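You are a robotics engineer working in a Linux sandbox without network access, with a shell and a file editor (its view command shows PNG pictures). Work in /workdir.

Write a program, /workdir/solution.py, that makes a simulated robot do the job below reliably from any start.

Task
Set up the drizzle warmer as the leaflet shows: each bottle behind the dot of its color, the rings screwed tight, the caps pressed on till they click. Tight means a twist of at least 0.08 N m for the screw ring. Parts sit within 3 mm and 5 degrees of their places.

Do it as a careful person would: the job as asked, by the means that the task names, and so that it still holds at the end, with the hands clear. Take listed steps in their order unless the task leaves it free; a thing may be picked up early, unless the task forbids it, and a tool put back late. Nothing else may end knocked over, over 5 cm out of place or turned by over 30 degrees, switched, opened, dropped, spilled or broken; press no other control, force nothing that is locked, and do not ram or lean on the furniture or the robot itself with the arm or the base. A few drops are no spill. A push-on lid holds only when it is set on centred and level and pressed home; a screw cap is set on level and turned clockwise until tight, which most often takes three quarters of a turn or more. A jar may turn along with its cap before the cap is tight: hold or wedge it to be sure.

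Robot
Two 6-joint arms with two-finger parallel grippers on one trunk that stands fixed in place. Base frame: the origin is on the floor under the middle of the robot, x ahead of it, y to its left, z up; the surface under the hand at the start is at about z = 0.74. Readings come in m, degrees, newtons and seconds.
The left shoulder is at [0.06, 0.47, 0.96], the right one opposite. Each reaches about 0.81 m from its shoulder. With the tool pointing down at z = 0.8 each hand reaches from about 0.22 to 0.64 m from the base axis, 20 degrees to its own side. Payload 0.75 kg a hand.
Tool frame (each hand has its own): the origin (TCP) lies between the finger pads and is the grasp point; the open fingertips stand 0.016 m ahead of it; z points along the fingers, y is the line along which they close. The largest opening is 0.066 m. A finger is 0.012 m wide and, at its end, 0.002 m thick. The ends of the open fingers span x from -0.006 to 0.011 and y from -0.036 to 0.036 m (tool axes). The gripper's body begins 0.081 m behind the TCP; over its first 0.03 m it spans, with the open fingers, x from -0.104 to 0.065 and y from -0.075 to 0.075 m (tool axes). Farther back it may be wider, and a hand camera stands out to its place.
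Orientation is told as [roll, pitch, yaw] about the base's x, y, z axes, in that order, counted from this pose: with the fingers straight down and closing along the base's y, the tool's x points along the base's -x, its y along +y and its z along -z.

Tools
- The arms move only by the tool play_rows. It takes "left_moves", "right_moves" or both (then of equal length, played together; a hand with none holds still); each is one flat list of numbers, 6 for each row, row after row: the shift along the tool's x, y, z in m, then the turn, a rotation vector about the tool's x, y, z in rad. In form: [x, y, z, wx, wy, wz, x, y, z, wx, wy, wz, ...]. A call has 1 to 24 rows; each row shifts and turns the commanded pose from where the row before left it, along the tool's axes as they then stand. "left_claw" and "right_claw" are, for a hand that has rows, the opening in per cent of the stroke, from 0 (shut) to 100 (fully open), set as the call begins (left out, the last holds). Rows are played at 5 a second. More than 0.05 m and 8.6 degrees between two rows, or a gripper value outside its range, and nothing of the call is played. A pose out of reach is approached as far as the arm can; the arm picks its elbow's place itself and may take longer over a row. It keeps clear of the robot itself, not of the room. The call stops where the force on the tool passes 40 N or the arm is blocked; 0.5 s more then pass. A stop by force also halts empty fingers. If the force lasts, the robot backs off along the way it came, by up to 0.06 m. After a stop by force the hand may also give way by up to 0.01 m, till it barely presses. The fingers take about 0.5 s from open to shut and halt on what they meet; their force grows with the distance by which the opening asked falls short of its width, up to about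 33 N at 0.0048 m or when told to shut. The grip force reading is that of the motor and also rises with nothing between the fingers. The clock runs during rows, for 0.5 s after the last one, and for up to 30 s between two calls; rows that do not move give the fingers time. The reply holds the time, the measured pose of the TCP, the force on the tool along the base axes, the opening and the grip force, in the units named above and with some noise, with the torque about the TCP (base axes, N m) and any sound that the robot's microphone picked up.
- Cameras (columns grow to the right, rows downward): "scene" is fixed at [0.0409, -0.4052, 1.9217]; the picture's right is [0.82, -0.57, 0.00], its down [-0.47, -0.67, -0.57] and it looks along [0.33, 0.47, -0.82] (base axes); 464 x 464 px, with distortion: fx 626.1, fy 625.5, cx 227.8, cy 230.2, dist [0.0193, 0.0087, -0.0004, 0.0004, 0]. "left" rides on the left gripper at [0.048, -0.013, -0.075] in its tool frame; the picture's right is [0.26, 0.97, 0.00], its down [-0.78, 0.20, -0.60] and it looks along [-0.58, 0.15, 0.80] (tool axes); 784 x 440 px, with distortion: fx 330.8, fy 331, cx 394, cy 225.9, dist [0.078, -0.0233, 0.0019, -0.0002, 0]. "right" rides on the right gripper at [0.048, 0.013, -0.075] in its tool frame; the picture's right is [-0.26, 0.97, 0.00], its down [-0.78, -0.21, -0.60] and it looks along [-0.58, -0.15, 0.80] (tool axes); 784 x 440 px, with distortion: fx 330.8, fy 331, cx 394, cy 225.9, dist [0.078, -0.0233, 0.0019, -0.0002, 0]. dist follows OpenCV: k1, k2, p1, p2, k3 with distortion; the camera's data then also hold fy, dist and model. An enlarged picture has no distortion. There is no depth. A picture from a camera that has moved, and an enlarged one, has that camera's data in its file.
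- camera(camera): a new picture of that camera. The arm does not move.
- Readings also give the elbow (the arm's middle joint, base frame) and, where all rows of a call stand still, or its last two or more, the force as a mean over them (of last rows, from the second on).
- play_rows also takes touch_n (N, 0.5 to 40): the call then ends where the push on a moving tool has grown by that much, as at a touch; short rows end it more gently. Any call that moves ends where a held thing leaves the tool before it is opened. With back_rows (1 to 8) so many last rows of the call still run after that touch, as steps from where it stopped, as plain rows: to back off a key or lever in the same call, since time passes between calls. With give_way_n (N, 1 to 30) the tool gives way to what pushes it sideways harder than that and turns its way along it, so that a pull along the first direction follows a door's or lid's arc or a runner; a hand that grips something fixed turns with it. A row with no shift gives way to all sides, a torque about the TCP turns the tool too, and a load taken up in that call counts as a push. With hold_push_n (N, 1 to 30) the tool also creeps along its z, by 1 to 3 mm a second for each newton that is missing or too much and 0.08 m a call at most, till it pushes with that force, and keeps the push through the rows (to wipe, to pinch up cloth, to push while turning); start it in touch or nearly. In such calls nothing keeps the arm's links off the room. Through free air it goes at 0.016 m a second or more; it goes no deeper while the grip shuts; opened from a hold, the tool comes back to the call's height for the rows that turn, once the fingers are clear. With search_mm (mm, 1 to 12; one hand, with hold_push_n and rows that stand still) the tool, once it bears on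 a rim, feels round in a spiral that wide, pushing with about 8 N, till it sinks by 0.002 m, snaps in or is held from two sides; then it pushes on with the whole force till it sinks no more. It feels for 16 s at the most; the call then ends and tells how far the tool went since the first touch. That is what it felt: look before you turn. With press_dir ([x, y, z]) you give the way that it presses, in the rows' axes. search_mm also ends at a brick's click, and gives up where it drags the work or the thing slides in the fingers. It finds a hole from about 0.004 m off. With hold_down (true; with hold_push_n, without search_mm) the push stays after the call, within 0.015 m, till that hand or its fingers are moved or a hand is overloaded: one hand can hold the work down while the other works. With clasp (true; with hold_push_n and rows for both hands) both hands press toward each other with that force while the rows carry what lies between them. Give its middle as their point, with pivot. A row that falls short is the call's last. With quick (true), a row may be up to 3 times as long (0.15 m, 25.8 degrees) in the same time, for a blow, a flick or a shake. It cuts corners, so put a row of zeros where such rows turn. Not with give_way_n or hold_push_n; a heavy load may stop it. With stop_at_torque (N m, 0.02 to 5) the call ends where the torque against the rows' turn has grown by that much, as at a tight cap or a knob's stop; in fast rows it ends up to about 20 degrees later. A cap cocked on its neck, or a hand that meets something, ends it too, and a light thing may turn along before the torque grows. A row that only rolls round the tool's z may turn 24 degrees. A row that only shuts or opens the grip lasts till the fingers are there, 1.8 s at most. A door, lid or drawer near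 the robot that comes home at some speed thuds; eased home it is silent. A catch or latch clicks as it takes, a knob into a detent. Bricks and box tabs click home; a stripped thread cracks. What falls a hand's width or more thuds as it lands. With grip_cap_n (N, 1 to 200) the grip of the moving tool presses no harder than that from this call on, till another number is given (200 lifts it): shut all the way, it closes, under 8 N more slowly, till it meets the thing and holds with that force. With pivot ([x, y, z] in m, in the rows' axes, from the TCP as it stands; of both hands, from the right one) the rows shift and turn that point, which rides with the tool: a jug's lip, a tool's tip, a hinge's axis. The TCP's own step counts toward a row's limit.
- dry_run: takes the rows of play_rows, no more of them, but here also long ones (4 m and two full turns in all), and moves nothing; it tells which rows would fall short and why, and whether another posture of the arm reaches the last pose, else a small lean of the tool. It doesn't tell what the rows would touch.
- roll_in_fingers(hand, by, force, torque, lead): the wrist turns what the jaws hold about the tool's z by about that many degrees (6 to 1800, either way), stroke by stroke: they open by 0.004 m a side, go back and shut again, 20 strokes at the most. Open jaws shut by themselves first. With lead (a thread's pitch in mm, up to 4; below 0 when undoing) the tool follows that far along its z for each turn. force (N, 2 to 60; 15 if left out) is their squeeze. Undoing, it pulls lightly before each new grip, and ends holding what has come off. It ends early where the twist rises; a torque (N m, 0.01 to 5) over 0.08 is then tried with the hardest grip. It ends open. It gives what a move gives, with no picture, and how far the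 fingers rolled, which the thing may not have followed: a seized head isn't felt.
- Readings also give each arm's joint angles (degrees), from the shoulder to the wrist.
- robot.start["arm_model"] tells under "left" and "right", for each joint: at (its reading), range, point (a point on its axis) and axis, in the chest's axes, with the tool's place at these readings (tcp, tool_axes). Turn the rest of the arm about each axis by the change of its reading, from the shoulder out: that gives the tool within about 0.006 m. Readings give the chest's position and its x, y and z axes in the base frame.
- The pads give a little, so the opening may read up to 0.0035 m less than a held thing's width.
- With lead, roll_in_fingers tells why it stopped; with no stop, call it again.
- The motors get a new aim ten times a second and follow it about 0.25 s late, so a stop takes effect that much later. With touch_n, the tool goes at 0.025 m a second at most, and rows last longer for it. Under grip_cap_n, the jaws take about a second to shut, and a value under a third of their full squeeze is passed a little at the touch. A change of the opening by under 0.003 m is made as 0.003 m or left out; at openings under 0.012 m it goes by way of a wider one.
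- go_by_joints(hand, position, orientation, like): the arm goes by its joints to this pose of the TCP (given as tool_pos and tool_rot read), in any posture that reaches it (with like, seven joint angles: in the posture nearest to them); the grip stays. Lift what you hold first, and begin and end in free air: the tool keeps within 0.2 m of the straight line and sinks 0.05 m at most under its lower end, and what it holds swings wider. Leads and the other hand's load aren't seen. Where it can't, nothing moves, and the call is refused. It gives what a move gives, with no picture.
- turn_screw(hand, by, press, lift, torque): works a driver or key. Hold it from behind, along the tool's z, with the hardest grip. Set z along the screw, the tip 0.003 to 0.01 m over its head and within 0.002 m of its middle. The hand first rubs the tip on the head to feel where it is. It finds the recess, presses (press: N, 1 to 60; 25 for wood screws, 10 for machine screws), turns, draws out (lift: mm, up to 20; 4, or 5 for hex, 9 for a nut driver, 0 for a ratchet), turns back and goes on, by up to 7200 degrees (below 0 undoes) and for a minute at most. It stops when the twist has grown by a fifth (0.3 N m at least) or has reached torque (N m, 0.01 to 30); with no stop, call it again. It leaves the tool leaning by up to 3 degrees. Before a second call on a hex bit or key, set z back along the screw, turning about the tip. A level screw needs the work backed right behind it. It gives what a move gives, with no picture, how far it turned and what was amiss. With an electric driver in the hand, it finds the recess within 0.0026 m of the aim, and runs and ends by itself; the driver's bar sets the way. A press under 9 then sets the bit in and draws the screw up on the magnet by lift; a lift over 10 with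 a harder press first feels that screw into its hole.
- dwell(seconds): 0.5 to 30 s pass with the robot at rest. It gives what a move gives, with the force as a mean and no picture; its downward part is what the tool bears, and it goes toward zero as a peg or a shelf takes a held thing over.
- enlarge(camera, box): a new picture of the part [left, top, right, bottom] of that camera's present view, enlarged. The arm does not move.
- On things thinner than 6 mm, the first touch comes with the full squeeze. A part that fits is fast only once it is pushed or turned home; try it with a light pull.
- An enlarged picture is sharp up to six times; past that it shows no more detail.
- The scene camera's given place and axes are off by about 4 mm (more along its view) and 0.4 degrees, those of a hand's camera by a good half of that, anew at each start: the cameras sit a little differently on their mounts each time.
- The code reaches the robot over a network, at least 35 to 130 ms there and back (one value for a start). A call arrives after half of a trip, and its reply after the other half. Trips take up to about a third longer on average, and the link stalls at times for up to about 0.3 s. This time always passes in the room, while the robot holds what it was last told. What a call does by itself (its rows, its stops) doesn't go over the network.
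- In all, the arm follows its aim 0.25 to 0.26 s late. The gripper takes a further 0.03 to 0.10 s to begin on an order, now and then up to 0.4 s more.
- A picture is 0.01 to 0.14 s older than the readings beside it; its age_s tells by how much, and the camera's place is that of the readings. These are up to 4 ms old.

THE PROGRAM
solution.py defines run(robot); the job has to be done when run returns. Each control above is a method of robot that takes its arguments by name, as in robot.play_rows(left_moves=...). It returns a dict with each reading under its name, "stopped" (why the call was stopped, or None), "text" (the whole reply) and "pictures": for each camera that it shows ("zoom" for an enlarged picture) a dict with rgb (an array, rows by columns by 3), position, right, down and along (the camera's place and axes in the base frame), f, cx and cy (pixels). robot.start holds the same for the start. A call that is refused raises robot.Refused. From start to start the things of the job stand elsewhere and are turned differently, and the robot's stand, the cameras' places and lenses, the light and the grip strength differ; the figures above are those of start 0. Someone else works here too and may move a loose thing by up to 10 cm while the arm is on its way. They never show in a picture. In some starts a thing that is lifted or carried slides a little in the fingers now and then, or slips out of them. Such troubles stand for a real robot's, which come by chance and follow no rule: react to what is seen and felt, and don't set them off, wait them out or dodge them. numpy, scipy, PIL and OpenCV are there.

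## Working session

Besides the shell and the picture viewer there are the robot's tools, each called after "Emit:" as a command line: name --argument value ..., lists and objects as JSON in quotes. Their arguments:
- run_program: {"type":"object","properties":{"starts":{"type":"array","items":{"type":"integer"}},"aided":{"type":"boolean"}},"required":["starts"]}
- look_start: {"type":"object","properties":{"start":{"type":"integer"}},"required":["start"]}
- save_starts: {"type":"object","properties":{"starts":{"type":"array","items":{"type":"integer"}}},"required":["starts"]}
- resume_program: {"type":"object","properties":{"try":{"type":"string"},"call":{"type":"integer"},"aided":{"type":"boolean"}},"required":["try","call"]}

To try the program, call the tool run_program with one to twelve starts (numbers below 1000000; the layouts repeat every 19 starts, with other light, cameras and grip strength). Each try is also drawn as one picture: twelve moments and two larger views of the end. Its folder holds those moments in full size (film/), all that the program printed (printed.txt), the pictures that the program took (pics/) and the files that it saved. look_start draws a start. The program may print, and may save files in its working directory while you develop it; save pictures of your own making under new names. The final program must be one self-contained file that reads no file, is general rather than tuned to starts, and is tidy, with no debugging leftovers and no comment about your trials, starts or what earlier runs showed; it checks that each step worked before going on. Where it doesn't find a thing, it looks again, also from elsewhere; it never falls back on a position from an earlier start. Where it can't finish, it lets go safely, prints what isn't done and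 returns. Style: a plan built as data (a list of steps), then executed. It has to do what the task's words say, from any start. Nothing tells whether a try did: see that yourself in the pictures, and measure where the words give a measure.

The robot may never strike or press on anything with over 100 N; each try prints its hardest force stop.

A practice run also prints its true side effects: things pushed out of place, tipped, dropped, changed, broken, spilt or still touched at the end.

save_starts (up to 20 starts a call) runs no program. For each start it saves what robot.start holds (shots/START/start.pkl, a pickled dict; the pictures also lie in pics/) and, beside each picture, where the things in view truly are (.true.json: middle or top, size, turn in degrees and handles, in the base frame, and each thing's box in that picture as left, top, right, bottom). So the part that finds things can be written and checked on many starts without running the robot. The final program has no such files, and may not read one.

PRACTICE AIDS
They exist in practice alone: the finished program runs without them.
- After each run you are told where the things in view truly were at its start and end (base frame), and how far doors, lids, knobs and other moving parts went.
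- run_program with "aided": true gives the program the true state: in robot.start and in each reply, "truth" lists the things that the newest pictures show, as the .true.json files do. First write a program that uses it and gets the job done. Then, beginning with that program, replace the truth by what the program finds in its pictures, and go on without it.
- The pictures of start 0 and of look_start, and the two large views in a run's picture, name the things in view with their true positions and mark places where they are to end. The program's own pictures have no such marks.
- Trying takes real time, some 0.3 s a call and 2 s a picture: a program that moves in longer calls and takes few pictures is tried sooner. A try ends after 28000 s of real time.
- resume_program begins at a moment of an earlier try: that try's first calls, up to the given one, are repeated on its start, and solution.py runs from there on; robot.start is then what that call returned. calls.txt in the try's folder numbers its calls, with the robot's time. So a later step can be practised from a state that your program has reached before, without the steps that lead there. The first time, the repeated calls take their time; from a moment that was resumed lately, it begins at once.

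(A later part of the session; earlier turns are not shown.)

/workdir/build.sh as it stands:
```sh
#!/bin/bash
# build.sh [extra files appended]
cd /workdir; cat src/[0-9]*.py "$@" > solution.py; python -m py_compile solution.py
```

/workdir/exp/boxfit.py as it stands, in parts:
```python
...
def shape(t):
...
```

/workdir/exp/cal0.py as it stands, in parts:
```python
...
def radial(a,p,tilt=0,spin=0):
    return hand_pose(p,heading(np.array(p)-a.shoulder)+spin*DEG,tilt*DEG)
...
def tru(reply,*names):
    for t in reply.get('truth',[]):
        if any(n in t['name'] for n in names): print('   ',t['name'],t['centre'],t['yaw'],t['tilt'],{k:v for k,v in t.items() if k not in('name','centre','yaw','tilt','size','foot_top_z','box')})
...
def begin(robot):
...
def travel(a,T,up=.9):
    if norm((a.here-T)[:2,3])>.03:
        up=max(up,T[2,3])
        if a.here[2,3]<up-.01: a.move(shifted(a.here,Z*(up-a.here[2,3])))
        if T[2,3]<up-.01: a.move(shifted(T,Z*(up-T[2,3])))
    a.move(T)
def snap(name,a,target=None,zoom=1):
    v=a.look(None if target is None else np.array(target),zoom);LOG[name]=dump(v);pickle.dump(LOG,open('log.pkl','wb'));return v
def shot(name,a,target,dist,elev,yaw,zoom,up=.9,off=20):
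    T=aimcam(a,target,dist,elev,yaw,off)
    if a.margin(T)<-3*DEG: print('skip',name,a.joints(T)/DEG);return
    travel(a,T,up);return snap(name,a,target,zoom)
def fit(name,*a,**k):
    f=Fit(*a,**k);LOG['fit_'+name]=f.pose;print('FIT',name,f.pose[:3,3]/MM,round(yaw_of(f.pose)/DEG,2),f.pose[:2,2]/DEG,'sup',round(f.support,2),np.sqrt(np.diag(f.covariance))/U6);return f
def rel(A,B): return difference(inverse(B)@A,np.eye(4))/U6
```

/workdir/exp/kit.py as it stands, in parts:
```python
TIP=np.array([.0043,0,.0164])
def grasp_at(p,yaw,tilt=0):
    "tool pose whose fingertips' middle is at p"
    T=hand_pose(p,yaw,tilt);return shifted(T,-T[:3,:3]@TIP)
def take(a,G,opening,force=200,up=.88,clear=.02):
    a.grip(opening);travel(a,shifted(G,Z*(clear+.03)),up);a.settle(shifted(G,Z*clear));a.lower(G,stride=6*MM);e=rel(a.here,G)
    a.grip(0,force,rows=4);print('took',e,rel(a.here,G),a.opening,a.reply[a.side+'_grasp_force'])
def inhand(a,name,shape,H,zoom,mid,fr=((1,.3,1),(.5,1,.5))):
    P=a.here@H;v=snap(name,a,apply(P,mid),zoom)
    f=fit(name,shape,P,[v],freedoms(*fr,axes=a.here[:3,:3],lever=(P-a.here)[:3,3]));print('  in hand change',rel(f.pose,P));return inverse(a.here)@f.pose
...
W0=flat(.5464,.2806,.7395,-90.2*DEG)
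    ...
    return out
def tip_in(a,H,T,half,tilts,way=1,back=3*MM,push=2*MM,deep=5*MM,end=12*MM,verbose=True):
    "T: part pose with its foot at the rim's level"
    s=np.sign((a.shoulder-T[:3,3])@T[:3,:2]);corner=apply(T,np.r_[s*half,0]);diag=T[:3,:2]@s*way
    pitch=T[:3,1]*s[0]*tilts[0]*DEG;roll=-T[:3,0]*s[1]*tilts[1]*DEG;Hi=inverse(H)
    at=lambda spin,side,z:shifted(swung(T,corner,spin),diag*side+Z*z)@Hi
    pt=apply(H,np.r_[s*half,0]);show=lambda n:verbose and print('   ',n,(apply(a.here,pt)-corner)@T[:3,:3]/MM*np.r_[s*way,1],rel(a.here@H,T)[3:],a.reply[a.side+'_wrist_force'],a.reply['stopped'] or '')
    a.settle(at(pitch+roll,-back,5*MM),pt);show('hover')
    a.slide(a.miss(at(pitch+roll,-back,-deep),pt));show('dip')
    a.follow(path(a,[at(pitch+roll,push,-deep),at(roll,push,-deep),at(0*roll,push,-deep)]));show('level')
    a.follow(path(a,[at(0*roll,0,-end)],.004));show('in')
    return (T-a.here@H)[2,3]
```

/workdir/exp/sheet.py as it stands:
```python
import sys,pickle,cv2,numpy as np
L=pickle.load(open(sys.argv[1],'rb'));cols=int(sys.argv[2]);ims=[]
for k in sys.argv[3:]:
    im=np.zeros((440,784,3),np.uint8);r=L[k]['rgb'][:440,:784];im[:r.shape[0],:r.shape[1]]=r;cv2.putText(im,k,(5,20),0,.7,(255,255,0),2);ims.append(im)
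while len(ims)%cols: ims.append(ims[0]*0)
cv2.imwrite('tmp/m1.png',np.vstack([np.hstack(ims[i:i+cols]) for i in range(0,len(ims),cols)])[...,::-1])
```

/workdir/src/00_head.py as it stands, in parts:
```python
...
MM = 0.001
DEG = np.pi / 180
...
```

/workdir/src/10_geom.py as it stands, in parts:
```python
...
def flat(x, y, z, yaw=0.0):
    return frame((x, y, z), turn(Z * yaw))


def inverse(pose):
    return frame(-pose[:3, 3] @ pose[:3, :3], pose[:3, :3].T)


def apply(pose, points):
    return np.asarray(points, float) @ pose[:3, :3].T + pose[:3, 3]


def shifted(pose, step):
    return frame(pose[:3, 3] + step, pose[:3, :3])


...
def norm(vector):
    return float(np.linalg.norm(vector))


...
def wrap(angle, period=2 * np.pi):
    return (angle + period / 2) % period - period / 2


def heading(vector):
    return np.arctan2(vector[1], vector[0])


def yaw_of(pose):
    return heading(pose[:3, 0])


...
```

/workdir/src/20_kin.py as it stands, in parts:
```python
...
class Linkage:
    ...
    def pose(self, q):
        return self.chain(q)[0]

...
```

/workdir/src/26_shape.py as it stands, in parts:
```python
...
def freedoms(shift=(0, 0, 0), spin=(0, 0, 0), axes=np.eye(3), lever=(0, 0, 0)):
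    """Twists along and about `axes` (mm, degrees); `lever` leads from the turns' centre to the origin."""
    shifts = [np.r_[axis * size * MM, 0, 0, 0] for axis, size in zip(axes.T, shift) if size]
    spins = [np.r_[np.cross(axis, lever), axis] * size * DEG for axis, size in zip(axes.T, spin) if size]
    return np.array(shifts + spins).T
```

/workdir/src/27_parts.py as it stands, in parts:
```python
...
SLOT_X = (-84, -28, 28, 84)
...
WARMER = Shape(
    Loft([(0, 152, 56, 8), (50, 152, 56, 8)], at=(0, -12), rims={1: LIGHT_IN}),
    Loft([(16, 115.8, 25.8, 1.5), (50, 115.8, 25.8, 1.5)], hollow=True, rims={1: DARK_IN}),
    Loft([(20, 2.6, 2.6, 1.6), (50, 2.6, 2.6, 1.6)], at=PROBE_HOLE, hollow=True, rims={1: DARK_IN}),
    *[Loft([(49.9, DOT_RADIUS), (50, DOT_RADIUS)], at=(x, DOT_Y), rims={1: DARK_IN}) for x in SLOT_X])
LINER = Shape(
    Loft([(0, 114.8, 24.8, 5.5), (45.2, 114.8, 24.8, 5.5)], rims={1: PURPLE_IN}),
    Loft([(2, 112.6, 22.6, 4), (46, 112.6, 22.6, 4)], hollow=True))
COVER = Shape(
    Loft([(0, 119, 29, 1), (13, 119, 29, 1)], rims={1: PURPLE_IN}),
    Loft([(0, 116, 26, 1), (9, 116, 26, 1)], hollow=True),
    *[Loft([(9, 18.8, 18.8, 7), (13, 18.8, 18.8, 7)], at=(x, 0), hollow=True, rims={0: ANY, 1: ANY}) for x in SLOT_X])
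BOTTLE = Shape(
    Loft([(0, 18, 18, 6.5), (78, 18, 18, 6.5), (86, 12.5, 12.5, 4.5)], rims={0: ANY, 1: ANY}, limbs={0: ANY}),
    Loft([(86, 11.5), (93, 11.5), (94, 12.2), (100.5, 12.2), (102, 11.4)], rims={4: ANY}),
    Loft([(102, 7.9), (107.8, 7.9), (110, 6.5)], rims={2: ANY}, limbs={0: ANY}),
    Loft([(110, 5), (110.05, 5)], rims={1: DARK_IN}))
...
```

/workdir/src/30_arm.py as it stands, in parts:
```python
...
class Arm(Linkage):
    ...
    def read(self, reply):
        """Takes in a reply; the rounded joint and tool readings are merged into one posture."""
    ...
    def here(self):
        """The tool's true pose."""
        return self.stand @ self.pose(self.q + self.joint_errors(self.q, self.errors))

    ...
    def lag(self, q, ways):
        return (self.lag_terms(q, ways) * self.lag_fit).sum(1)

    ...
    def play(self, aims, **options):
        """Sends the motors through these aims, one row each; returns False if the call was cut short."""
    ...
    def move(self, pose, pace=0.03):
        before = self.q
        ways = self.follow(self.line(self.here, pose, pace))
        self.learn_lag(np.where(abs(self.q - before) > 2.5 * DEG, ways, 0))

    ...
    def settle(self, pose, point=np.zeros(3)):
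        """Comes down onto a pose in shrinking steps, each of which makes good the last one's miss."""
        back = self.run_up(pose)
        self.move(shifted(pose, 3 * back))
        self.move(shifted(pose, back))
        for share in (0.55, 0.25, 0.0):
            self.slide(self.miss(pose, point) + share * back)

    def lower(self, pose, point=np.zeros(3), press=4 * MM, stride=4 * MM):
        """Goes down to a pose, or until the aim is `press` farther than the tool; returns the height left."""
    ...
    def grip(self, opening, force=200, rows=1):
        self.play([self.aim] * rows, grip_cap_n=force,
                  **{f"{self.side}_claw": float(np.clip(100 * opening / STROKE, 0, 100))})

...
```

Emit:
run_program --starts '[0]' --aided true

```text
start 0: the program ran to its end; ended at 97 s after 71 calls; force stops 0; side effects: ww liner is still touched; picture: runs/017_start0/film.png
truly, at the start (base frame, m): drizzle warmer middle [0.533, 0.28, 0.765], turned -90.0 degrees; warmer liner middle [0.406, 0.298, 0.763], turned 91.0 degrees; warmer cover middle [0.308, 0.291, 0.746], turned -91.0 degrees; pink candy bottle middle [0.397, 0.503, 0.795], turned -53.0 degrees; piping nozzle middle [0.581, -0.103, 0.756], turned -163.0 degrees; white candy bottle middle [0.336, 0.449, 0.795], turned 175.0 degrees; piping nozzle middle [0.366, -0.089, 0.756], turned -1.0 degrees; chocolate bottle middle [0.438, 0.562, 0.795], turned -93.0 degrees; piping nozzle middle [0.634, 0.34, 0.756], turned 118.0 degrees; blue candy bottle middle [0.306, 0.578, 0.795], turned -100.0 degrees; piping nozzle middle [0.311, 0.139, 0.756], turned 145.0 degrees; candy thermometer middle [0.43, 0.65, 0.749], turned 52.0 degrees; screw ring middle [0.393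, 0.077, 0.747], turned -114.0 degrees; tip cap middle [0.414, -0.004, 0.749], turned -55.0 degrees; screw ring middle [0.389, 0.142, 0.747], turned -68.0 degrees; tip cap middle [0.295, -0.022, 0.749], turned -92.0 degrees
truly, at the end (base frame, m): drizzle warmer middle [0.533, 0.281, 0.765], turned -90.0 degrees; warmer liner middle [0.547, 0.281, 0.836], turned 90.0 degrees; warmer cover middle [0.308, 0.291, 0.746], turned -91.0 degrees; pink candy bottle middle [0.397, 0.503, 0.795], turned -53.0 degrees; piping nozzle middle [0.581, -0.103, 0.756], turned -163.0 degrees; white candy bottle middle [0.336, 0.449, 0.795], turned 175.0 degrees; piping nozzle middle [0.366, -0.089, 0.756], turned -1.0 degrees; chocolate bottle middle [0.438, 0.562, 0.795], turned -93.0 degrees; piping nozzle middle [0.634, 0.34, 0.756], turned 118.0 degrees; blue candy bottle middle [0.306, 0.578, 0.795], turned -100.0 degrees; piping nozzle middle [0.311, 0.139, 0.756], turned 145.0 degrees; candy thermometer middle [0.43, 0.65, 0.749], turned 52.0 degrees; screw ring middle [0.393, 0.077, 0.747], turned -114.0 degrees; tip cap middle [0.414, -0.004, 0.749], turned -55.0 degrees; screw ring middle [0.389, 0.142, 0.747], turned -68.0 degrees; tip cap middle [0.295, -0.022, 0.749], turned -92.0 degrees
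hover [-3.66 -3.46  6.24] [ 9.78 -2.45 -0.21] [0.8, 0.2, 2.6] 
    dip [-4.31 -3.29 -5.65] [ 9.83 -2.49 -0.26] [1.6, -0.4, 3.7] 
    level [ 1.67  1.84 -5.71] [ 0.16  0.16 -0.17] [-17.5, 4.8, -1.1] 
    in [ -0.1    1.87 -12.95] [-0.23  0.31  0.04] [-19.8, 7.6, 0.6] 
(0, 0, 0) 13.7
    drizzle warmer [0.533, 0.28, 0.765] -90.0 0 {}
    warmer liner [0.546, 0.279, 0.797] 90.0 3 {}
    hover [-3.67 -3.    4.63] [ 9.75 -2.31 -0.14] [2.1, -1.6, 4.5] 
    dip [-3.99 -3.08 -4.5 ] [ 9.81 -2.37 -0.2 ] [3.3, -1.2, 3.8] 
    level [ 2.13  2.99 -6.28] [-0.01 -0.03  0.  ] [-17.4, 6.7, -1.3] 
    in [  1.88   2.86 -12.67] [-0.53  0.26  0.06] [-20.2, 7.5, 1.6] 
(1.5, 1.5, 0) 13.4
    drizzle warmer [0.533, 0.28, 0.765] -90.0 0 {}
    warmer liner [0.546, 0.28, 0.797] 90.0 3 {}
    hover [-3.15 -3.    5.64] [ 9.7  -2.55 -0.22] [2.6, -1.2, 3.4] 
    dip [-3.27 -2.97 -5.43] [ 9.63 -2.51 -0.3 ] [2.9, -0.1, 3.8] 
    level [ 0.01  1.18 -6.02] [ 0.49 -0.15 -0.07] [-14.6, 4.6, -1.1] 
    in [  0.16   1.07 -12.65] [-0.21  0.09 -0.06] [-14.1, 5.3, 1.1] 
(-1.5, -1.5, 0) 12.9
    drizzle warmer [0.533, 0.281, 0.765] -90.0 0 {}
    warmer liner [0.545, 0.281, 0.796] 90.0 4 {}
    hover [-3.04 -2.89  5.26] [ 9.93 -2.43 -0.13] [-0.3, -0.4, 2.7] 
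    dip [-3.46 -2.69 -4.36] [ 9.86 -2.41 -0.21] [0.0, 0.3, 2.9] 
    level [ 4.65 -0.77 -4.66] [ 0.19  0.05 -0.56] [-13.6, 5.0, 0.1] 
    in [  2.49  -1.72 -12.76] [ 0.08  0.13 -0.36] [-17.1, 6.1, 3.7] 
(1.5, -1.5, 0.5) 13.0
    drizzle warmer [0.533, 0.281, 0.765] -90.0 0 {}
    warmer liner [0.546, 0.277, 0.797] 90.0 9 {}
    hover [-2.81 -3.01  6.04] [ 9.93 -2.35 -0.34] [3.1, -1.1, 3.7] 
    dip [-4.55 -2.64 -4.88] [ 9.94 -2.41 -0.43] [2.2, -0.6, 4.5] 
    level [ 0.51  3.95 -7.07] [ 0.19 -0.13  0.65] [-15.9, 5.0, -0.3] 
    in [  0.39   3.23 -13.14] [-0.49  0.14  0.44] [-16.7, 6.1, 0.2] 
(-1.5, 1.5, -0.5) 13.6
    drizzle warmer [0.533, 0.281, 0.765] -90.0 0 {}
    warmer liner [0.546, 0.281, 0.796] 90.0 1 {}
    hover [-2.46 -1.55  4.67] [ 9.18 -2.35 -0.27] [-13.4, 5.6, -1.8] 
    dip [-3.23 -2.7  -3.61] [ 9.13 -2.34 -0.26] [-10.2, 4.3, 2.2] 
    level [ 2.12  2.03 -5.63] [ 0.12 -0.03  0.26] [-15.7, 5.5, -1.4] 
    in [  1.06   0.73 -13.53] [-0.21  0.14  0.26] [-17.4, 6.8, 0.9] 
(0, 0, 0) 13.9
    drizzle warmer [0.533, 0.281, 0.765] -90.0 0 {}
    warmer liner [0.547, 0.28, 0.796] 90.0 1 {}
FIT lh2 [545.66 282.56 813.63] -90.27 [ 0.17 -0.63] sup 0.43 [0.35 0.62 0.48 0.3  0.44 0.14]
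  in hand change [-0.14 -0.61 -1.84  0.01  0.45 -0.25]
```

```bash
cd /workdir && cat $(ls -d runs/* | tail -1)/printed.txt | cut -c1-130 | head -32
```

```text
took [-0.65 -0.68  0.13 -0.02 -0.11  0.34] [-0.57 -0.59  0.32 -0.09 -0.16  0.33] 0.0495 32.9
    hover [-3.66 -3.46  6.24] [ 9.78 -2.45 -0.21] [0.8, 0.2, 2.6] 
    dip [-4.31 -3.29 -5.65] [ 9.83 -2.49 -0.26] [1.6, -0.4, 3.7] 
    level [ 1.67  1.84 -5.71] [ 0.16  0.16 -0.17] [-17.5, 4.8, -1.1] 
    in [ -0.1    1.87 -12.95] [-0.23  0.31  0.04] [-19.8, 7.6, 0.6] 
(0, 0, 0) 13.7
    drizzle warmer [0.533, 0.28, 0.765] -90.0 0 {}
    warmer liner [0.546, 0.279, 0.797] 90.0 3 {}
    hover [-3.67 -3.    4.63] [ 9.75 -2.31 -0.14] [2.1, -1.6, 4.5] 
    dip [-3.99 -3.08 -4.5 ] [ 9.81 -2.37 -0.2 ] [3.3, -1.2, 3.8] 
    level [ 2.13  2.99 -6.28] [-0.01 -0.03  0.  ] [-17.4, 6.7, -1.3] 
    in [  1.88   2.86 -12.67] [-0.53  0.26  0.06] [-20.2, 7.5, 1.6] 
(1.5, 1.5, 0) 13.4
    drizzle warmer [0.533, 0.28, 0.765] -90.0 0 {}
    warmer liner [0.546, 0.28, 0.797] 90.0 3 {}
    hover [-3.15 -3.    5.64] [ 9.7  -2.55 -0.22] [2.6, -1.2, 3.4] 
    dip [-3.27 -2.97 -5.43] [ 9.63 -2.51 -0.3 ] [2.9, -0.1, 3.8] 
    level [ 0.01  1.18 -6.02] [ 0.49 -0.15 -0.07] [-14.6, 4.6, -1.1] 
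    in [  0.16   1.07 -12.65] [-0.21  0.09 -0.06] [-14.1, 5.3, 1.1] 
(-1.5, -1.5, 0) 12.9
    drizzle warmer [0.533, 0.281, 0.765] -90.0 0 {}
    warmer liner [0.545, 0.281, 0.796] 90.0 4 {}
    hover [-3.04 -2.89  5.26] [ 9.93 -2.43 -0.13] [-0.3, -0.4, 2.7] 
    dip [-3.46 -2.69 -4.36] [ 9.86 -2.41 -0.21] [0.0, 0.3, 2.9] 
    level [ 4.65 -0.77 -4.66] [ 0.19  0.05 -0.56] [-13.6, 5.0, 0.1] 
    in [  2.49  -1.72 -12.76] [ 0.08  0.13 -0.36] [-17.1, 6.1, 3.7] 
(1.5, -1.5, 0.5) 13.0
    drizzle warmer [0.533, 0.281, 0.765] -90.0 0 {}
    warmer liner [0.546, 0.277, 0.797] 90.0 9 {}
    hover [-2.81 -3.01  6.04] [ 9.93 -2.35 -0.34] [3.1, -1.1, 3.7] 
    dip [-4.55 -2.64 -4.88] [ 9.94 -2.41 -0.43] [2.2, -0.6, 4.5] 
    level [ 0.51  3.95 -7.07] [ 0.19 -0.13  0.65] [-15.9, 5.0, -0.3] 
```

```bash
cd /workdir
python - <<'E'
s=open('/workdir/exp/kit.py').read()
s=s.replace("push=2*MM,deep","push=(1.2*MM,2*MM),deep").replace("diag=T[:3,:2]@s*way","diag=T[:3,:2]*s*way").replace("diag*side+Z*z","diag@(np.ones(2)*side)+Z*z")
s+='''
def relax(a): a.play([a.pose(a.q+a.lag(a.q,np.zeros(6)))])
def letgo(a,opening,up=.05):
    relax(a);a.grip(opening,rows=2);a.move(shifted(a.here,Z*up))
def do_liner(L,W):
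    P=flat(.4058,.2995,.7395,-89*DEG)
    take(L,P@grasp_at([0,0,.046-.009],0),.058,clear=.012);H=inverse(L.here)@P
    L.move(shifted(L.here,Z*.075));T=W@flat(0,0,.05);L.move(shifted(T@inverse(H),Z*.03))
    tip_in(L,H,T,np.array([.115,.025]),(2.5,10),verbose=False)
    print('liner left',L.lower(W@flat(0,0,.012)@inverse(H),stride=8*MM,press=6*MM)/MM);letgo(L,.058);tru(L.reply,'drizzle','liner')
def do_cover(L,W,trials=((0,0,0),)):
    P=flat(.3066,.2928,.7397,-90.85*DEG)
    take(L,P@grasp_at([0,0,.003],0),.066,clear=.014);H=inverse(L.here)@P
    L.move(shifted(L.here,Z*.09));T=W@flat(0,0,.062);L.move(shifted(T@inverse(H),Z*.03))
    H=inhand(L,'ch',COVER,H,1,[.06,0,.013],((1,.5,1),(.5,1,.5)))
    for k,(dx,dy,dw) in enumerate(trials):
        if k: L.move(shifted(L.here,Z*.03));H=inhand(L,'ch%d'%k,COVER,H,1,[.06,0,.013],((1,.5,1),(.5,3,.5)))
        d=tip_in(L,H,T@flat(dx*MM,dy*MM,0,dw*DEG),np.array([.116,.026]),(2,9),-1,end=7*MM,verbose=k==0)
        L.lower(T@flat(0,0,-.014)@inverse(H),stride=6*MM,press=6*MM);print('cover',(dx,dy,dw),rel(L.here@H,T));tru(L.reply,'cover','drizzle')
    letgo(L,.066);tru(L.reply,'cover')
'''
open('/workdir/exp/kit.py','w').write(s)
E
cat > exp/x_lin.py <<'E'
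def run(robot):
    L,R=begin(robot)
    R.move(radial(R,[.3,-.3,1.0]))
    W=W0;do_liner(L,W)
    vs=[shot('wa',L,[.54,.37,.79],.19,70,0,2),shot('wb',L,[.54,.18,.79],.19,70,-10,2)]
    W=fit('W',WARMER,W,vs,freedoms((2,2,.2),(0,0,1)),[(LINER,W@flat(0,0,.016))]).pose
    do_cover(L,W,((0,0,0),(1.5,1.5,0),(-1.5,-1.5,0),(1.5,-1.5,.5),(-1.5,1.5,-.5),(0,0,0)))
    vs=[shot('ca',L,[.54,.37,.79],.19,70,0,2),shot('cb',L,[.54,.18,.79],.19,70,-10,2),shot('cc',L,[.54,.22,.79],.19,50,-60,2)]
    W=fit('W',WARMER,W,vs,freedoms((2,2,.2),(0,0,1)),[(COVER,W@flat(0,0,.053))]).pose
    C=fit('C',COVER,W@flat(0,0,.053),vs,freedoms((2,2,3),(1,1,1))).pose;print(rel(C,W))
E
./build.sh exp/cal0.py exp/kit.py exp/x_lin.py
```

```text
(no output)
```

Emit:
run_program --starts '[0]' --aided true

```text
start 0: the program ran to its end; ended at 170 s after 127 calls; force stops 0; side effects: none; picture: runs/018_start0/film.png
truly, at the start (base frame, m): drizzle warmer middle [0.533, 0.28, 0.765], turned -90.0 degrees; warmer liner middle [0.406, 0.298, 0.763], turned 91.0 degrees; warmer cover middle [0.308, 0.291, 0.746], turned -91.0 degrees; pink candy bottle middle [0.397, 0.503, 0.795], turned -53.0 degrees; piping nozzle middle [0.581, -0.103, 0.756], turned -163.0 degrees; white candy bottle middle [0.336, 0.449, 0.795], turned 175.0 degrees; piping nozzle middle [0.366, -0.089, 0.756], turned -1.0 degrees; chocolate bottle middle [0.438, 0.562, 0.795], turned -93.0 degrees; piping nozzle middle [0.634, 0.34, 0.756], turned 118.0 degrees; blue candy bottle middle [0.306, 0.578, 0.795], turned -100.0 degrees; piping nozzle middle [0.311, 0.139, 0.756], turned 145.0 degrees; candy thermometer middle [0.43, 0.65, 0.749], turned 52.0 degrees; screw ring middle [0.393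, 0.077, 0.747], turned -114.0 degrees; tip cap middle [0.414, -0.004, 0.749], turned -55.0 degrees; screw ring middle [0.389, 0.142, 0.747], turned -68.0 degrees; tip cap middle [0.295, -0.022, 0.749], turned -92.0 degrees
truly, at the end (base frame, m): drizzle warmer middle [0.534, 0.28, 0.765], turned -90.0 degrees; warmer liner middle [0.653, 0.331, 0.765], turned 93.0 degrees; warmer cover middle [0.548, 0.279, 0.796], turned -90.0 degrees; pink candy bottle middle [0.397, 0.503, 0.795], turned -53.0 degrees; piping nozzle middle [0.581, -0.103, 0.756], turned -163.0 degrees; white candy bottle middle [0.336, 0.449, 0.795], turned 175.0 degrees; piping nozzle middle [0.366, -0.089, 0.756], turned -1.0 degrees; chocolate bottle middle [0.438, 0.562, 0.795], turned -93.0 degrees; piping nozzle middle [0.687, 0.344, 0.759], turned 72.0 degrees; blue candy bottle middle [0.306, 0.578, 0.795], turned -100.0 degrees; piping nozzle middle [0.311, 0.139, 0.756], turned 145.0 degrees; candy thermometer middle [0.43, 0.65, 0.749], turned 52.0 degrees; screw ring middle [0.393, 0.077, 0.747], turned -114.0 degrees; tip cap middle [0.414, -0.004, 0.749], turned -55.0 degrees; screw ring middle [0.389, 0.142, 0.747], turned -68.0 degrees; tip cap middle [0.295, -0.022, 0.749], turned -92.0 degrees
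.06 0.12 0.   0.   0.03]
took [-0.21 -0.29  0.57 -0.11  0.05 -0.12] [-0.23 -0.31  1.05 -0.19  0.   -0.11] 0.0573 33.7
FIT ch [546.24 281.11 829.24] -90.06 [ 0.21 -0.06] sup 0.88 [0.06 0.13 0.17 0.1  0.33 0.06]
  in hand change [-0.34 -0.19  0.21 -0.09 -0.04 -0.04]
    hover [-2.93 -2.36  5.26] [ 9.1  -1.87  0.06] [3.4, -1.2, 4.1] 
    dip [-2.84 -3.1  -5.51] [ 9.03 -1.93  0.02] [2.2, -1.4, 4.9] 
    level [ 0.79  2.49 -5.16] [ 0.04  0.04 -0.11] [-16.0, 6.5, 0.3] 
    in [-0.48 -0.04 -7.27] [ 0.05  0.03 -0.06] [19.9, -7.0, -5.4] 
cover (0, 0, 0) [ 0.05  0.86 -6.72  0.46 -0.15 -0.06]
    drizzle warmer [0.534, 0.28, 0.765] -90.0 0 {}
    warmer cover [0.547, 0.28, 0.802] -90.0 1 {}
FIT ch1 [547.31 280.65 824.7 ] -90.18 [-0.52  0.28] sup 0.89 [0.06 0.13 0.16 0.1  0.33 0.06]
  in hand change [-0.04 -0.01  0.06 -0.06  0.02 -0.  ]
cover (1.5, 1.5, 0) [  1.57   1.7  -11.44   0.63  -0.18  -0.  ]
    drizzle warmer [0.534, 0.28, 0.765] -90.0 0 {}
    warmer cover [0.548, 0.278, 0.797] -90.0 1 {}
FIT ch2 [547.6  279.21 820.09] -90.16 [-0.58  0.26] sup 0.87 [0.06 0.13 0.17 0.1  0.33 0.06]
  in hand change [ 0.01  0.   -0.02 -0.02  0.02  0.01]
cover (-1.5, -1.5, 0) [-1.58  0.15 -7.08  0.38 -0.16  0.03]
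    drizzle warmer [0.534, 0.28, 0.765] -90.0 0 {}
    warmer cover [0.547, 0.281, 0.801] -90.0 1 {}
FIT ch3 [546.29 282.35 825.37] -90.14 [-0.42  0.27] sup 0.88 [0.06 0.13 0.16 0.1  0.33 0.06]
  in hand change [ 0.01 -0.01 -0.01 -0.02 -0.    0.  ]
cover (1.5, -1.5, 0.5) [ 1.5   1.94 -8.84  1.24 -0.37  0.48]
    drizzle warmer [0.534, 0.28, 0.765] -90.0 0 {}
    warmer cover [0.548, 0.278, 0.799] -90.0 2 {}
FIT ch4 [547.49 279.9  823.5 ] -89.7 [-1.24  0.46] sup 0.89 [0.06 0.13 0.17 0.1  0.33 0.06]
  in hand change [-0.    0.   -0.01 -0.01  0.01  0.01]
cover (-1.5, 1.5, -0.5) [-0.47  3.42 -9.7   0.98 -0.5  -0.36]
    drizzle warmer [0.534, 0.28, 0.765] -90.0 0 {}
    warmer cover [0.55, 0.28, 0.799] -90.0 1 {}
FIT ch5 [550.13 281.35 822.38] -90.55 [-0.91  0.6 ] sup 0.87 [0.06 0.13 0.17 0.11 0.33 0.06]
  in hand change [ 0.02 -0.01 -0.05 -0.01 -0.03  0.01]
cover (0, 0, 0) [  0.53   1.32 -10.63   0.65  -0.29  -0.14]
    drizzle warmer [0.534, 0.28, 0.765] -90.0 0 {}
    warmer cover [0.548, 0.28, 0.798] -90.0 1 {}
    warmer cover [0.548, 0.279, 0.796] -90.0 0 {}
FIT W [546.42 280.7  739.75] -90.0 [0. 0.] sup 0.78 [0.07 0.06 0.09 0.   0.   0.04]
FIT C [547.64 280.12 789.7 ] -90.13 [-0.05 -0.05] sup 0.73 [0.12 0.07 0.19 0.13 0.28 0.07]
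[ 0.58  1.23 49.96  0.05  0.05 -0.14]
```

```bash
cd /workdir && head -6 runs/018_start0/printed.txt; head -32 runs/018_start0/calls.txt | cut -c1-150
```

```text
took [-0.75 -1.51  0.63 -0.11 -0.3   0.23] [-0.56 -1.53  1.75 -0.02 -0.36 -0.25] 0.0023 32.9
liner left 36.618067488192295
    drizzle warmer [0.534, 0.28, 0.765] -90.0 0 {}
    warmer liner [0.577, 0.329, 0.813] 91.0 0 {}
FIT W [545.95 280.9  739.5 ] -90.19 [0. 0.] sup 0.78 [0.05 0.06 0.12 0.   0.   0.03]
took [-0.21 -0.29  0.57 -0.11  0.05 -0.12] [-0.23 -0.31  1.05 -0.19  0.   -0.11] 0.0573 33.7
1 0.8 s go_by_joints
2 1.5 s go_by_joints
3 5.1 s play_rows
4 6.1 s play_rows
5 11.2 s play_rows
6 12.6 s play_rows
7 13.7 s play_rows
8 14.9 s play_rows
9 16.1 s play_rows
10 17.2 s play_rows
11 18.4 s play_rows
12 19.3 s play_rows
13 20.3 s play_rows
14 21.2 s play_rows
15 23.0 s play_rows
16 24.7 s play_rows
17 27.1 s play_rows
18 28.6 s play_rows
19 29.8 s play_rows
20 31.0 s play_rows
21 32.1 s play_rows
22 33.3 s play_rows
23 34.5 s play_rows
24 36.7 s play_rows
25 37.9 s play_rows
26 38.8 s play_rows
27 39.6 s play_rows
28 41.0 s play_rows
29 42.6 s play_rows
30 48.0 s play_rows
31 48.0 s enlarge
32 50.8 s play_rows
```

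View /workdir/runs/018_start0/film.png

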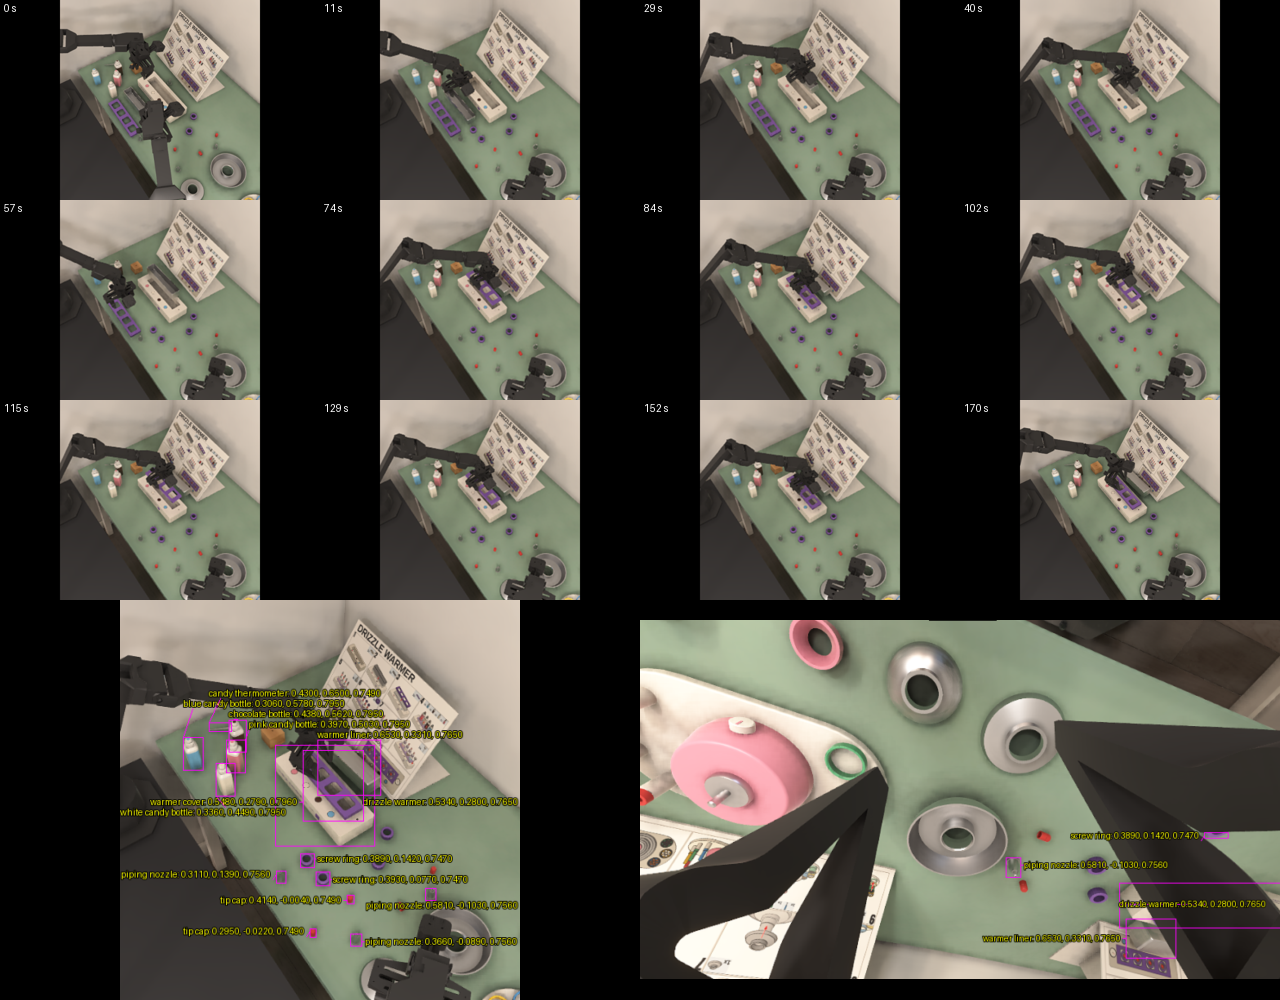

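```bash
cd /workdir
python - <<'E'
s=open('/workdir/exp/kit.py').read()
s=s[:s.index('def do_liner')]+'''
def truth_pose(reply,name,shape,near):
    c=[t for t in reply.get('truth',[]) if name in t['name']]
    if not c: return near
    t=min(c,key=lambda t:norm(np.array(t['centre'][:2])-near[:2,3]))
    if norm(np.array(t['centre'][:2])-near[:2,3])>.12: return near
    return flat(*t['centre'][:2],.7397,yaw_of(near)+wrap(t['yaw']*DEG-yaw_of(near),np.pi/2))
def fetch(a,name,shape,P,grasp,width,zoom,force=200,up=.9,spin=1.5,slack=.012):
    a.grip(min(width+slack,.066))
    for k in range(4):
        G=grasp(P);rise=shape.height+.012-(apply(G,TIP)[2]-.74);travel(a,shifted(G,Z*(rise+.02)),up)
        v=snap('f_'+name,a,apply(P,[0,0,shape.height/2]),zoom);Q=truth_pose(a.reply,name,shape,P)
        if norm(Q[:3,3]-P[:3,3])<.004: break
        print('MOVED',Q[:3,3]);P=Q
    P=fit(name,shape,P,[v],freedoms((2,2,.2),(0,0,spin))).pose;G=grasp(P)
    a.settle(shifted(G,Z*.008));a.lower(G,stride=8*MM)
    a.grip(0,force,rows=4 if force>100 else 7);print('took',rel(a.here,G),a.opening,a.reply[a.side+'_grasp_force'])
    assert abs(a.opening-width)<.004
    P=shifted(P,-a.here[:3,1]*((P[:3,3]+Z*(apply(G,TIP)[2]-.74)-a.here[:3,3])@a.here[:3,1]))
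    return inverse(a.here)@P
def do_liner(L,W):
    H=fetch(L,'liner',LINER,flat(.4058,.2995,.7395,-89*DEG),lambda P:P@grasp_at([0,0,.037],0),.05,1,slack=.009)
    L.move(shifted(L.here,Z*.075));T=W@flat(0,0,.05);L.move(shifted(T@inverse(H),Z*.03))
    tip_in(L,H,T,np.array([.115,.025]),(2.5,10),verbose=False)
    print('liner left',L.lower(W@flat(0,0,.012)@inverse(H),stride=8*MM,press=6*MM)/MM);letgo(L,.058);tru(L.reply,'drizzle','liner')
def do_cover(L,W,trials=((0,0,0),)):
    H=fetch(L,'cover',COVER,flat(.3066,.2928,.7397,-90.85*DEG),lambda P:P@grasp_at([0,0,.003],0),.058,1)
    L.move(shifted(L.here,Z*.09));T=W@flat(0,0,.062);L.move(shifted(T@inverse(H),Z*.03))
    H=inhand(L,'ch',COVER,H,1,[.06,0,.013],((1,.5,1),(.5,1,.5)))
    for k,(dx,dy,dw) in enumerate(trials):
        if k: L.move(shifted(L.here,Z*.03));H=inhand(L,'ch%d'%k,COVER,H,1,[.06,0,.013],((1,.5,1),(.5,3,.5)))
        d=tip_in(L,H,T@flat(dx*MM,dy*MM,0,dw*DEG),np.array([.116,.026]),(2,9),-1,end=7*MM,verbose=k==0)
        L.lower(T@flat(0,0,-.014)@inverse(H),stride=8*MM,press=7*MM);print('cover',(dx,dy,dw),rel(L.here@H,T));tru(L.reply,'cover','drizzle')
    letgo(L,.066);tru(L.reply,'cover')
def see_warmer(L,W,cover=True):
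    vs=[shot('ca',L,[.54,.37,.79],.21,70,0,1.7,.95),shot('cb',L,[.54,.18,.79],.21,70,-10,1.7,.95)]
    W=fit('W',WARMER,W,vs,freedoms((2,2,.2),(0,0,1)),[(COVER,W@flat(0,0,.053))]).pose
    if not cover: return W
    C=fit('C',COVER,W@flat(0,0,.053),vs,freedoms((2,2,3),(1,1,1))).pose;print(rel(C,W));return W,C
def out(a,p): return heading(np.array(p)-a.shoulder)
BOT={'pink':(.397,.5036,-53),'white':(.336,.449,175),'chocolate':(.438,.5626,-93),'blue':(.306,.578,-100)}
def do_bottle(L,C,k,trials=((0,0,0),)):
    name=list(BOT)[k];x,y,w=BOT[name];T=C@flat(SLOT_X[k]*MM,0,.013);face=out(L,T[:3,3])
    def grasp(P):
        want=yaw_of(P)+face-yaw_of(T);return grasp_at(apply(P,[0,0,.090]),out(L,P[:3,3])+wrap(want-out(L,P[:3,3]),np.pi/2))
    H=fetch(L,name,BOTTLE,flat(x,y,.7397,w*DEG),grasp,.0244,2,up=.95,slack=.014)
    H=H@flat(0,0,0,np.pi/2*round(-(yaw_of(L.here@H)-heading(-L.here[:3,0])+face-yaw_of(T))/(np.pi/2)))
    L.move(shifted(L.here,Z*.135));L.move(shifted(T@inverse(H),Z*.07));L.move(shifted(T@inverse(H),Z*.03))
    for j,(dx,dy,dw) in enumerate(trials):
        if j: L.move(shifted(T@inverse(H),Z*.03))
        H=inhand(L,'bh%d%d'%(k,j),BOTTLE,H,1.5,[0,0,.08],((1,.3,1),(1,2,1)))
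        d=tip_in(L,H,T@flat(dx*MM,dy*MM,0,dw*DEG),np.array([.018,.018]),(7,7),push=(1.5*MM,1.5*MM),deep=4*MM,verbose=j==0 and k==0)
        print('bottle',(dx,dy,dw),rel(L.here@H,T));tru(L.reply,name,'cover')
    L.lower(T@flat(0,0,-.052)@inverse(H),stride=10*MM,press=6*MM);print('down',rel(L.here@H,T));letgo(L,.038,.06);tru(L.reply,name)
'''
open('/workdir/exp/kit.py','w').write(s)
E
cat > exp/x_lin.py <<'E'
def run(robot):
    L,R=begin(robot)
    R.move(radial(R,[.3,-.3,1.0]))
    W=W0;do_liner(L,W);W=see_warmer(L,W,False)
    TR=((0,0,0),(1.5,1.5,0),(-1.5,-1.5,0),(1.5,-1.5,.5),(-1.5,1.5,-.5),(0,0,0))
    do_cover(L,W,TR)
    W,C=see_warmer(L,W)
    do_bottle(L,C,0,TR)
    for k in (1,2,3): do_bottle(L,C,k)
    see_warmer(L,W)
E
./build.sh exp/cal0.py exp/kit.py exp/x_lin.py
```

```text
(no output)
```

Emit:
run_program --starts '[0]' --aided true

```text
start 0: the program ran to its end; ended at 419 s after 320 calls; force stops 0; side effects: none; picture: runs/019_start0/film.png
truly, at the start (base frame, m): drizzle warmer middle [0.533, 0.28, 0.765], turned -90.0 degrees; warmer liner middle [0.406, 0.298, 0.763], turned 91.0 degrees; warmer cover middle [0.308, 0.291, 0.746], turned -91.0 degrees; pink candy bottle middle [0.397, 0.503, 0.795], turned -53.0 degrees; piping nozzle middle [0.581, -0.103, 0.756], turned -163.0 degrees; white candy bottle middle [0.336, 0.449, 0.795], turned 175.0 degrees; piping nozzle middle [0.366, -0.089, 0.756], turned -1.0 degrees; chocolate bottle middle [0.438, 0.562, 0.795], turned -93.0 degrees; piping nozzle middle [0.634, 0.34, 0.756], turned 118.0 degrees; blue candy bottle middle [0.306, 0.578, 0.795], turned -100.0 degrees; piping nozzle middle [0.311, 0.139, 0.756], turned 145.0 degrees; candy thermometer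 middle [0.43, 0.65, 0.749], turned 52.0 degrees; screw ring middle [0.393, 0.077, 0.747], turned -114.0 degrees; tip cap middle [0.414, -0.004, 0.749], turned -55.0 degrees; screw ring middle [0.389, 0.142, 0.747], turned -68.0 degrees; tip cap middle [0.295, -0.022, 0.749], turned -92.0 degrees
truly, at the end (base frame, m): drizzle warmer middle [0.534, 0.28, 0.765], turned -90.0 degrees; warmer liner middle [0.548, 0.28, 0.779], turned 90.0 degrees; warmer cover middle [0.549, 0.279, 0.8], turned -90.0 degrees; pink candy bottle middle [0.548, 0.364, 0.815], turned -90.0 degrees; piping nozzle middle [0.581, -0.103, 0.756], turned -163.0 degrees; white candy bottle middle [0.548, 0.308, 0.815], turned 180.0 degrees; piping nozzle middle [0.366, -0.089, 0.756], turned -1.0 degrees; chocolate bottle middle [0.548, 0.252, 0.815], turned -90.0 degrees; piping nozzle middle [0.634, 0.34, 0.756], turned 118.0 degrees; blue candy bottle middle [0.549, 0.194, 0.815], turned 177.0 degrees; piping nozzle middle [0.311, 0.139, 0.756], turned 145.0 degrees; candy thermometer middle [0.43, 0.65, 0.749], turned 52.0 degrees; screw ring middle [0.393, 0.077, 0.747], turned -114.0 degrees; tip cap middle [0.414, -0.004, 0.749], turned -55.0 degrees; screw ring middle [0.389, 0.142, 0.747], turned -68.0 degrees; tip cap middle [0.295, -0.022, 0.749], turned -92.0 degrees
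 -0.06  0.25 -0.02 -0.1 ]
bottle (-1.5, 1.5, -0.5) [ -1.9    1.76 -11.99   0.37  -0.12  -0.41]
    warmer cover [0.547, 0.282, 0.8] -90.0 0 {}
    pink candy bottle [0.549, 0.365, 0.849] -89.0 1 {}
FIT bh05 [547.09 364.   836.  ] -90.15 [-0.02  0.08] sup 0.63 [0.15 0.12 0.27 0.07 0.11 0.68]
  in hand change [-0.04 -0.1   0.2  -0.    0.03  0.04]
bottle (0, 0, 0) [ -0.01   2.07 -11.53   0.28  -0.26   0.17]
    warmer cover [0.548, 0.28, 0.8] -90.0 0 {}
    pink candy bottle [0.549, 0.364, 0.849] -88.0 1 {}
down [  1.27   5.12 -45.78   1.07  -0.32  -0.54]
    pink candy bottle [0.548, 0.362, 0.815] -89.0 0 {}
FIT white [335.44 450.34 739.76] 175.07 [0. 0.] sup 0.51 [0.07 0.05 0.18 0.   0.   0.55]
took [ 1.18 -0.96  0.82  0.28 -0.08  0.19] 0.0222 33.2
FIT bh10 [550.14 307.85 835.42] -90.28 [-1.25 -0.27] sup 0.62 [0.16 0.13 0.3  0.08 0.14 0.65]
  in hand change [-0.92  1.92 -0.19  1.04  0.46  0.14]
bottle (0, 0, 0) [  0.31   2.15 -11.3    0.27  -0.21   0.03]
    warmer cover [0.548, 0.28, 0.8] -91.0 0 {}
    white candy bottle [0.549, 0.307, 0.851] 180.0 1 {}
down [  1.74   5.05 -47.26   1.01  -0.4    0.06]
    white candy bottle [0.548, 0.306, 0.815] 179.0 0 {}
FIT chocolate [438.1  562.97 739.68] -92.78 [0. 0.] sup 0.57 [0.07 0.05 0.17 0.   0.   0.57]
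took [-0.07 -0.44  0.05  0.06 -0.21  0.34] 0.0222 32.7
FIT bh20 [550.82 252.23 837.03] -90.47 [-1.51  0.05] sup 0.6 [0.16 0.14 0.26 0.08 0.12 0.64]
  in hand change [-0.21  2.01  0.26  1.35 -0.09 -0.14]
bottle (0, 0, 0) [ 0.53  2.42 -9.36  0.38 -0.19  0.13]
    warmer cover [0.548, 0.279, 0.8] -90.0 0 {}
    chocolate bottle [0.55, 0.251, 0.852] -90.0 1 {}
down [  1.87   4.83 -46.55   1.19  -0.46   0.01]
    chocolate bottle [0.549, 0.25, 0.815] -91.0 0 {}
FIT blue [306.21 579.49 739.69] -97.44 [0. 0.] sup 0.65 [0.05 0.07 0.18 0.   0.   0.43]
took [ 0.44 -0.44  0.68  0.08  0.14  0.19] 0.0226 33.3
FIT bh30 [548.44 196.89 836.57] -89.42 [-0.85 -0.36] sup 0.73 [0.14 0.12 0.28 0.07 0.11 0.53]
  in hand change [-0.84  1.33  0.45  0.86  0.33  0.45]
bottle (0, 0, 0) [ -1.53  -1.34 -11.48  -0.05  -0.09   0.18]
    warmer cover [0.547, 0.28, 0.8] -91.0 0 {}
    blue candy bottle [0.547, 0.197, 0.85] 177.0 1 {}
down [  1.54   2.54 -45.3    0.43  -0.41   0.22]
    blue candy bottle [0.549, 0.194, 0.815] 177.0 0 {}
FIT W [546.52 281.11 739.63] -90.16 [0. 0.] sup 0.78 [0.09 0.06 0.13 0.   0.   0.04]
FIT C [548.   279.56 793.4 ] -90.18 [0.02 0.12] sup 0.54 [0.17 0.1  0.26 0.29 0.41 0.11]
[ 1.55  1.48 53.77 -0.01 -0.12 -0.02]
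```

```bash
cd /workdir
grep -v '^    [a-z]* [a-z]* .*{}$' runs/019_start0/printed.txt | grep -v '^FIT [cb]h' | head -34 | cut -c1-120; python exp/sheet.py runs/019_start0/log.pkl 2 f_pink bh10 ca cb
```

```text
FIT liner [405.94 298.83 739.54] -89.03 [0. 0.] sup 0.33 [0.12 0.44 0.2  0.   0.   0.11]
took [-0.39 -0.6   0.36  0.05  0.03  0.04] 0.0495 32.9
liner left 4.939093627555513
FIT W [546.54 281.12 739.53] -90.21 [0. 0.] sup 0.95 [0.08 0.06 0.13 0.   0.   0.03]
FIT cover [307.1  293.   739.86] -90.92 [0. 0.] sup 0.9 [0.07 0.15 0.15 0.   0.   0.08]
took [ 0.15 -1.88  0.42  0.19  0.09 -0.3 ] 0.0573 32.7
  in hand change [ 0.02  0.11 -0.01 -0.09 -0.11  0.09]
    hover [-3.05 -2.93  5.25] [ 9.28 -1.92  0.12] [3.1, -0.9, 4.5] 
    dip [-2.75 -3.66 -5.91] [ 9.27 -1.96  0.09] [3.2, -1.2, 4.6] 
    level [ 0.61  1.88 -5.23] [ 0.1  -0.09 -0.21] [-17.0, 5.1, 0.1] 
    in [ 0.24 -0.06 -7.53] [ 0.07 -0.05  0.13] [12.9, -4.3, -0.7] 
cover (0, 0, 0) [ 0.52  1.51 -8.07  0.73 -0.23  0.09]
  in hand change [-0.01 -0.01  0.02 -0.06  0.15  0.  ]
cover (1.5, 1.5, 0) [ 1.23  1.87 -8.08  0.63 -0.18 -0.08]
  in hand change [-0.05 -0.01  0.05 -0.08  0.08  0.01]
cover (-1.5, -1.5, 0) [-0.94  1.55 -3.95  0.78 -0.33 -0.16]
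  in hand change [ 0.22 -0.01  0.01 -0.07 -1.76  0.01]
cover (1.5, -1.5, 0.5) [ 1.03  0.91 -7.85  0.81 -0.21  0.5 ]
  in hand change [-0.02 -0.01  0.03 -0.04  0.13  0.  ]
cover (-1.5, 1.5, -0.5) [-0.81  2.09 -4.26  0.51 -0.15 -0.13]
  in hand change [ 0.25 -0.01  0.04 -0.06 -1.92  0.06]
cover (0, 0, 0) [ 0.97  1.85 -7.86  0.7  -0.35 -0.08]
FIT W [546.46 281.15 739.59] -90.11 [0. 0.] sup 0.96 [0.09 0.06 0.13 0.   0.   0.04]
FIT C [547.84 279.91 793.46] -90.13 [-0.05  0.1 ] sup 0.86 [0.13 0.07 0.2  0.23 0.29 0.1 ]
[ 1.24  1.39 53.87  0.05 -0.1  -0.03]
FIT pink [396.85 503.66 739.76] -52.95 [0. 0.] sup 0.55 [0.06 0.06 0.17 0.   0.   0.56]
took [ 1.45  0.3   0.2   0.24 -0.13  0.22] 0.0222 32.4
  in hand change [ 0.54  1.79  0.65  1.17 -0.46 -0.48]
    hover [-3.82 -3.01  5.09] [ 7.2  -7.14 -0.05] [7.9, 0.1, 2.0] 
    dip [-4.16 -4.8   0.94] [ 7.69 -7.22 -0.07] [2.0, 0.3, 4.5] 
    level [ 1.61  1.31 -6.25] [ 0.16 -0.1   0.06] [-16.5, 2.7, -3.5] 
    in [  0.64  -2.62 -10.78] [ 0.57 -0.1   0.1 ] [-7.7, 1.9, 1.9] 
bottle (0, 0, 0) [ -0.67   2.65 -10.56   0.57  -0.1    0.1 ]
  in hand change [ 0.02  0.36  0.05  0.24 -0.01 -0.31]
```

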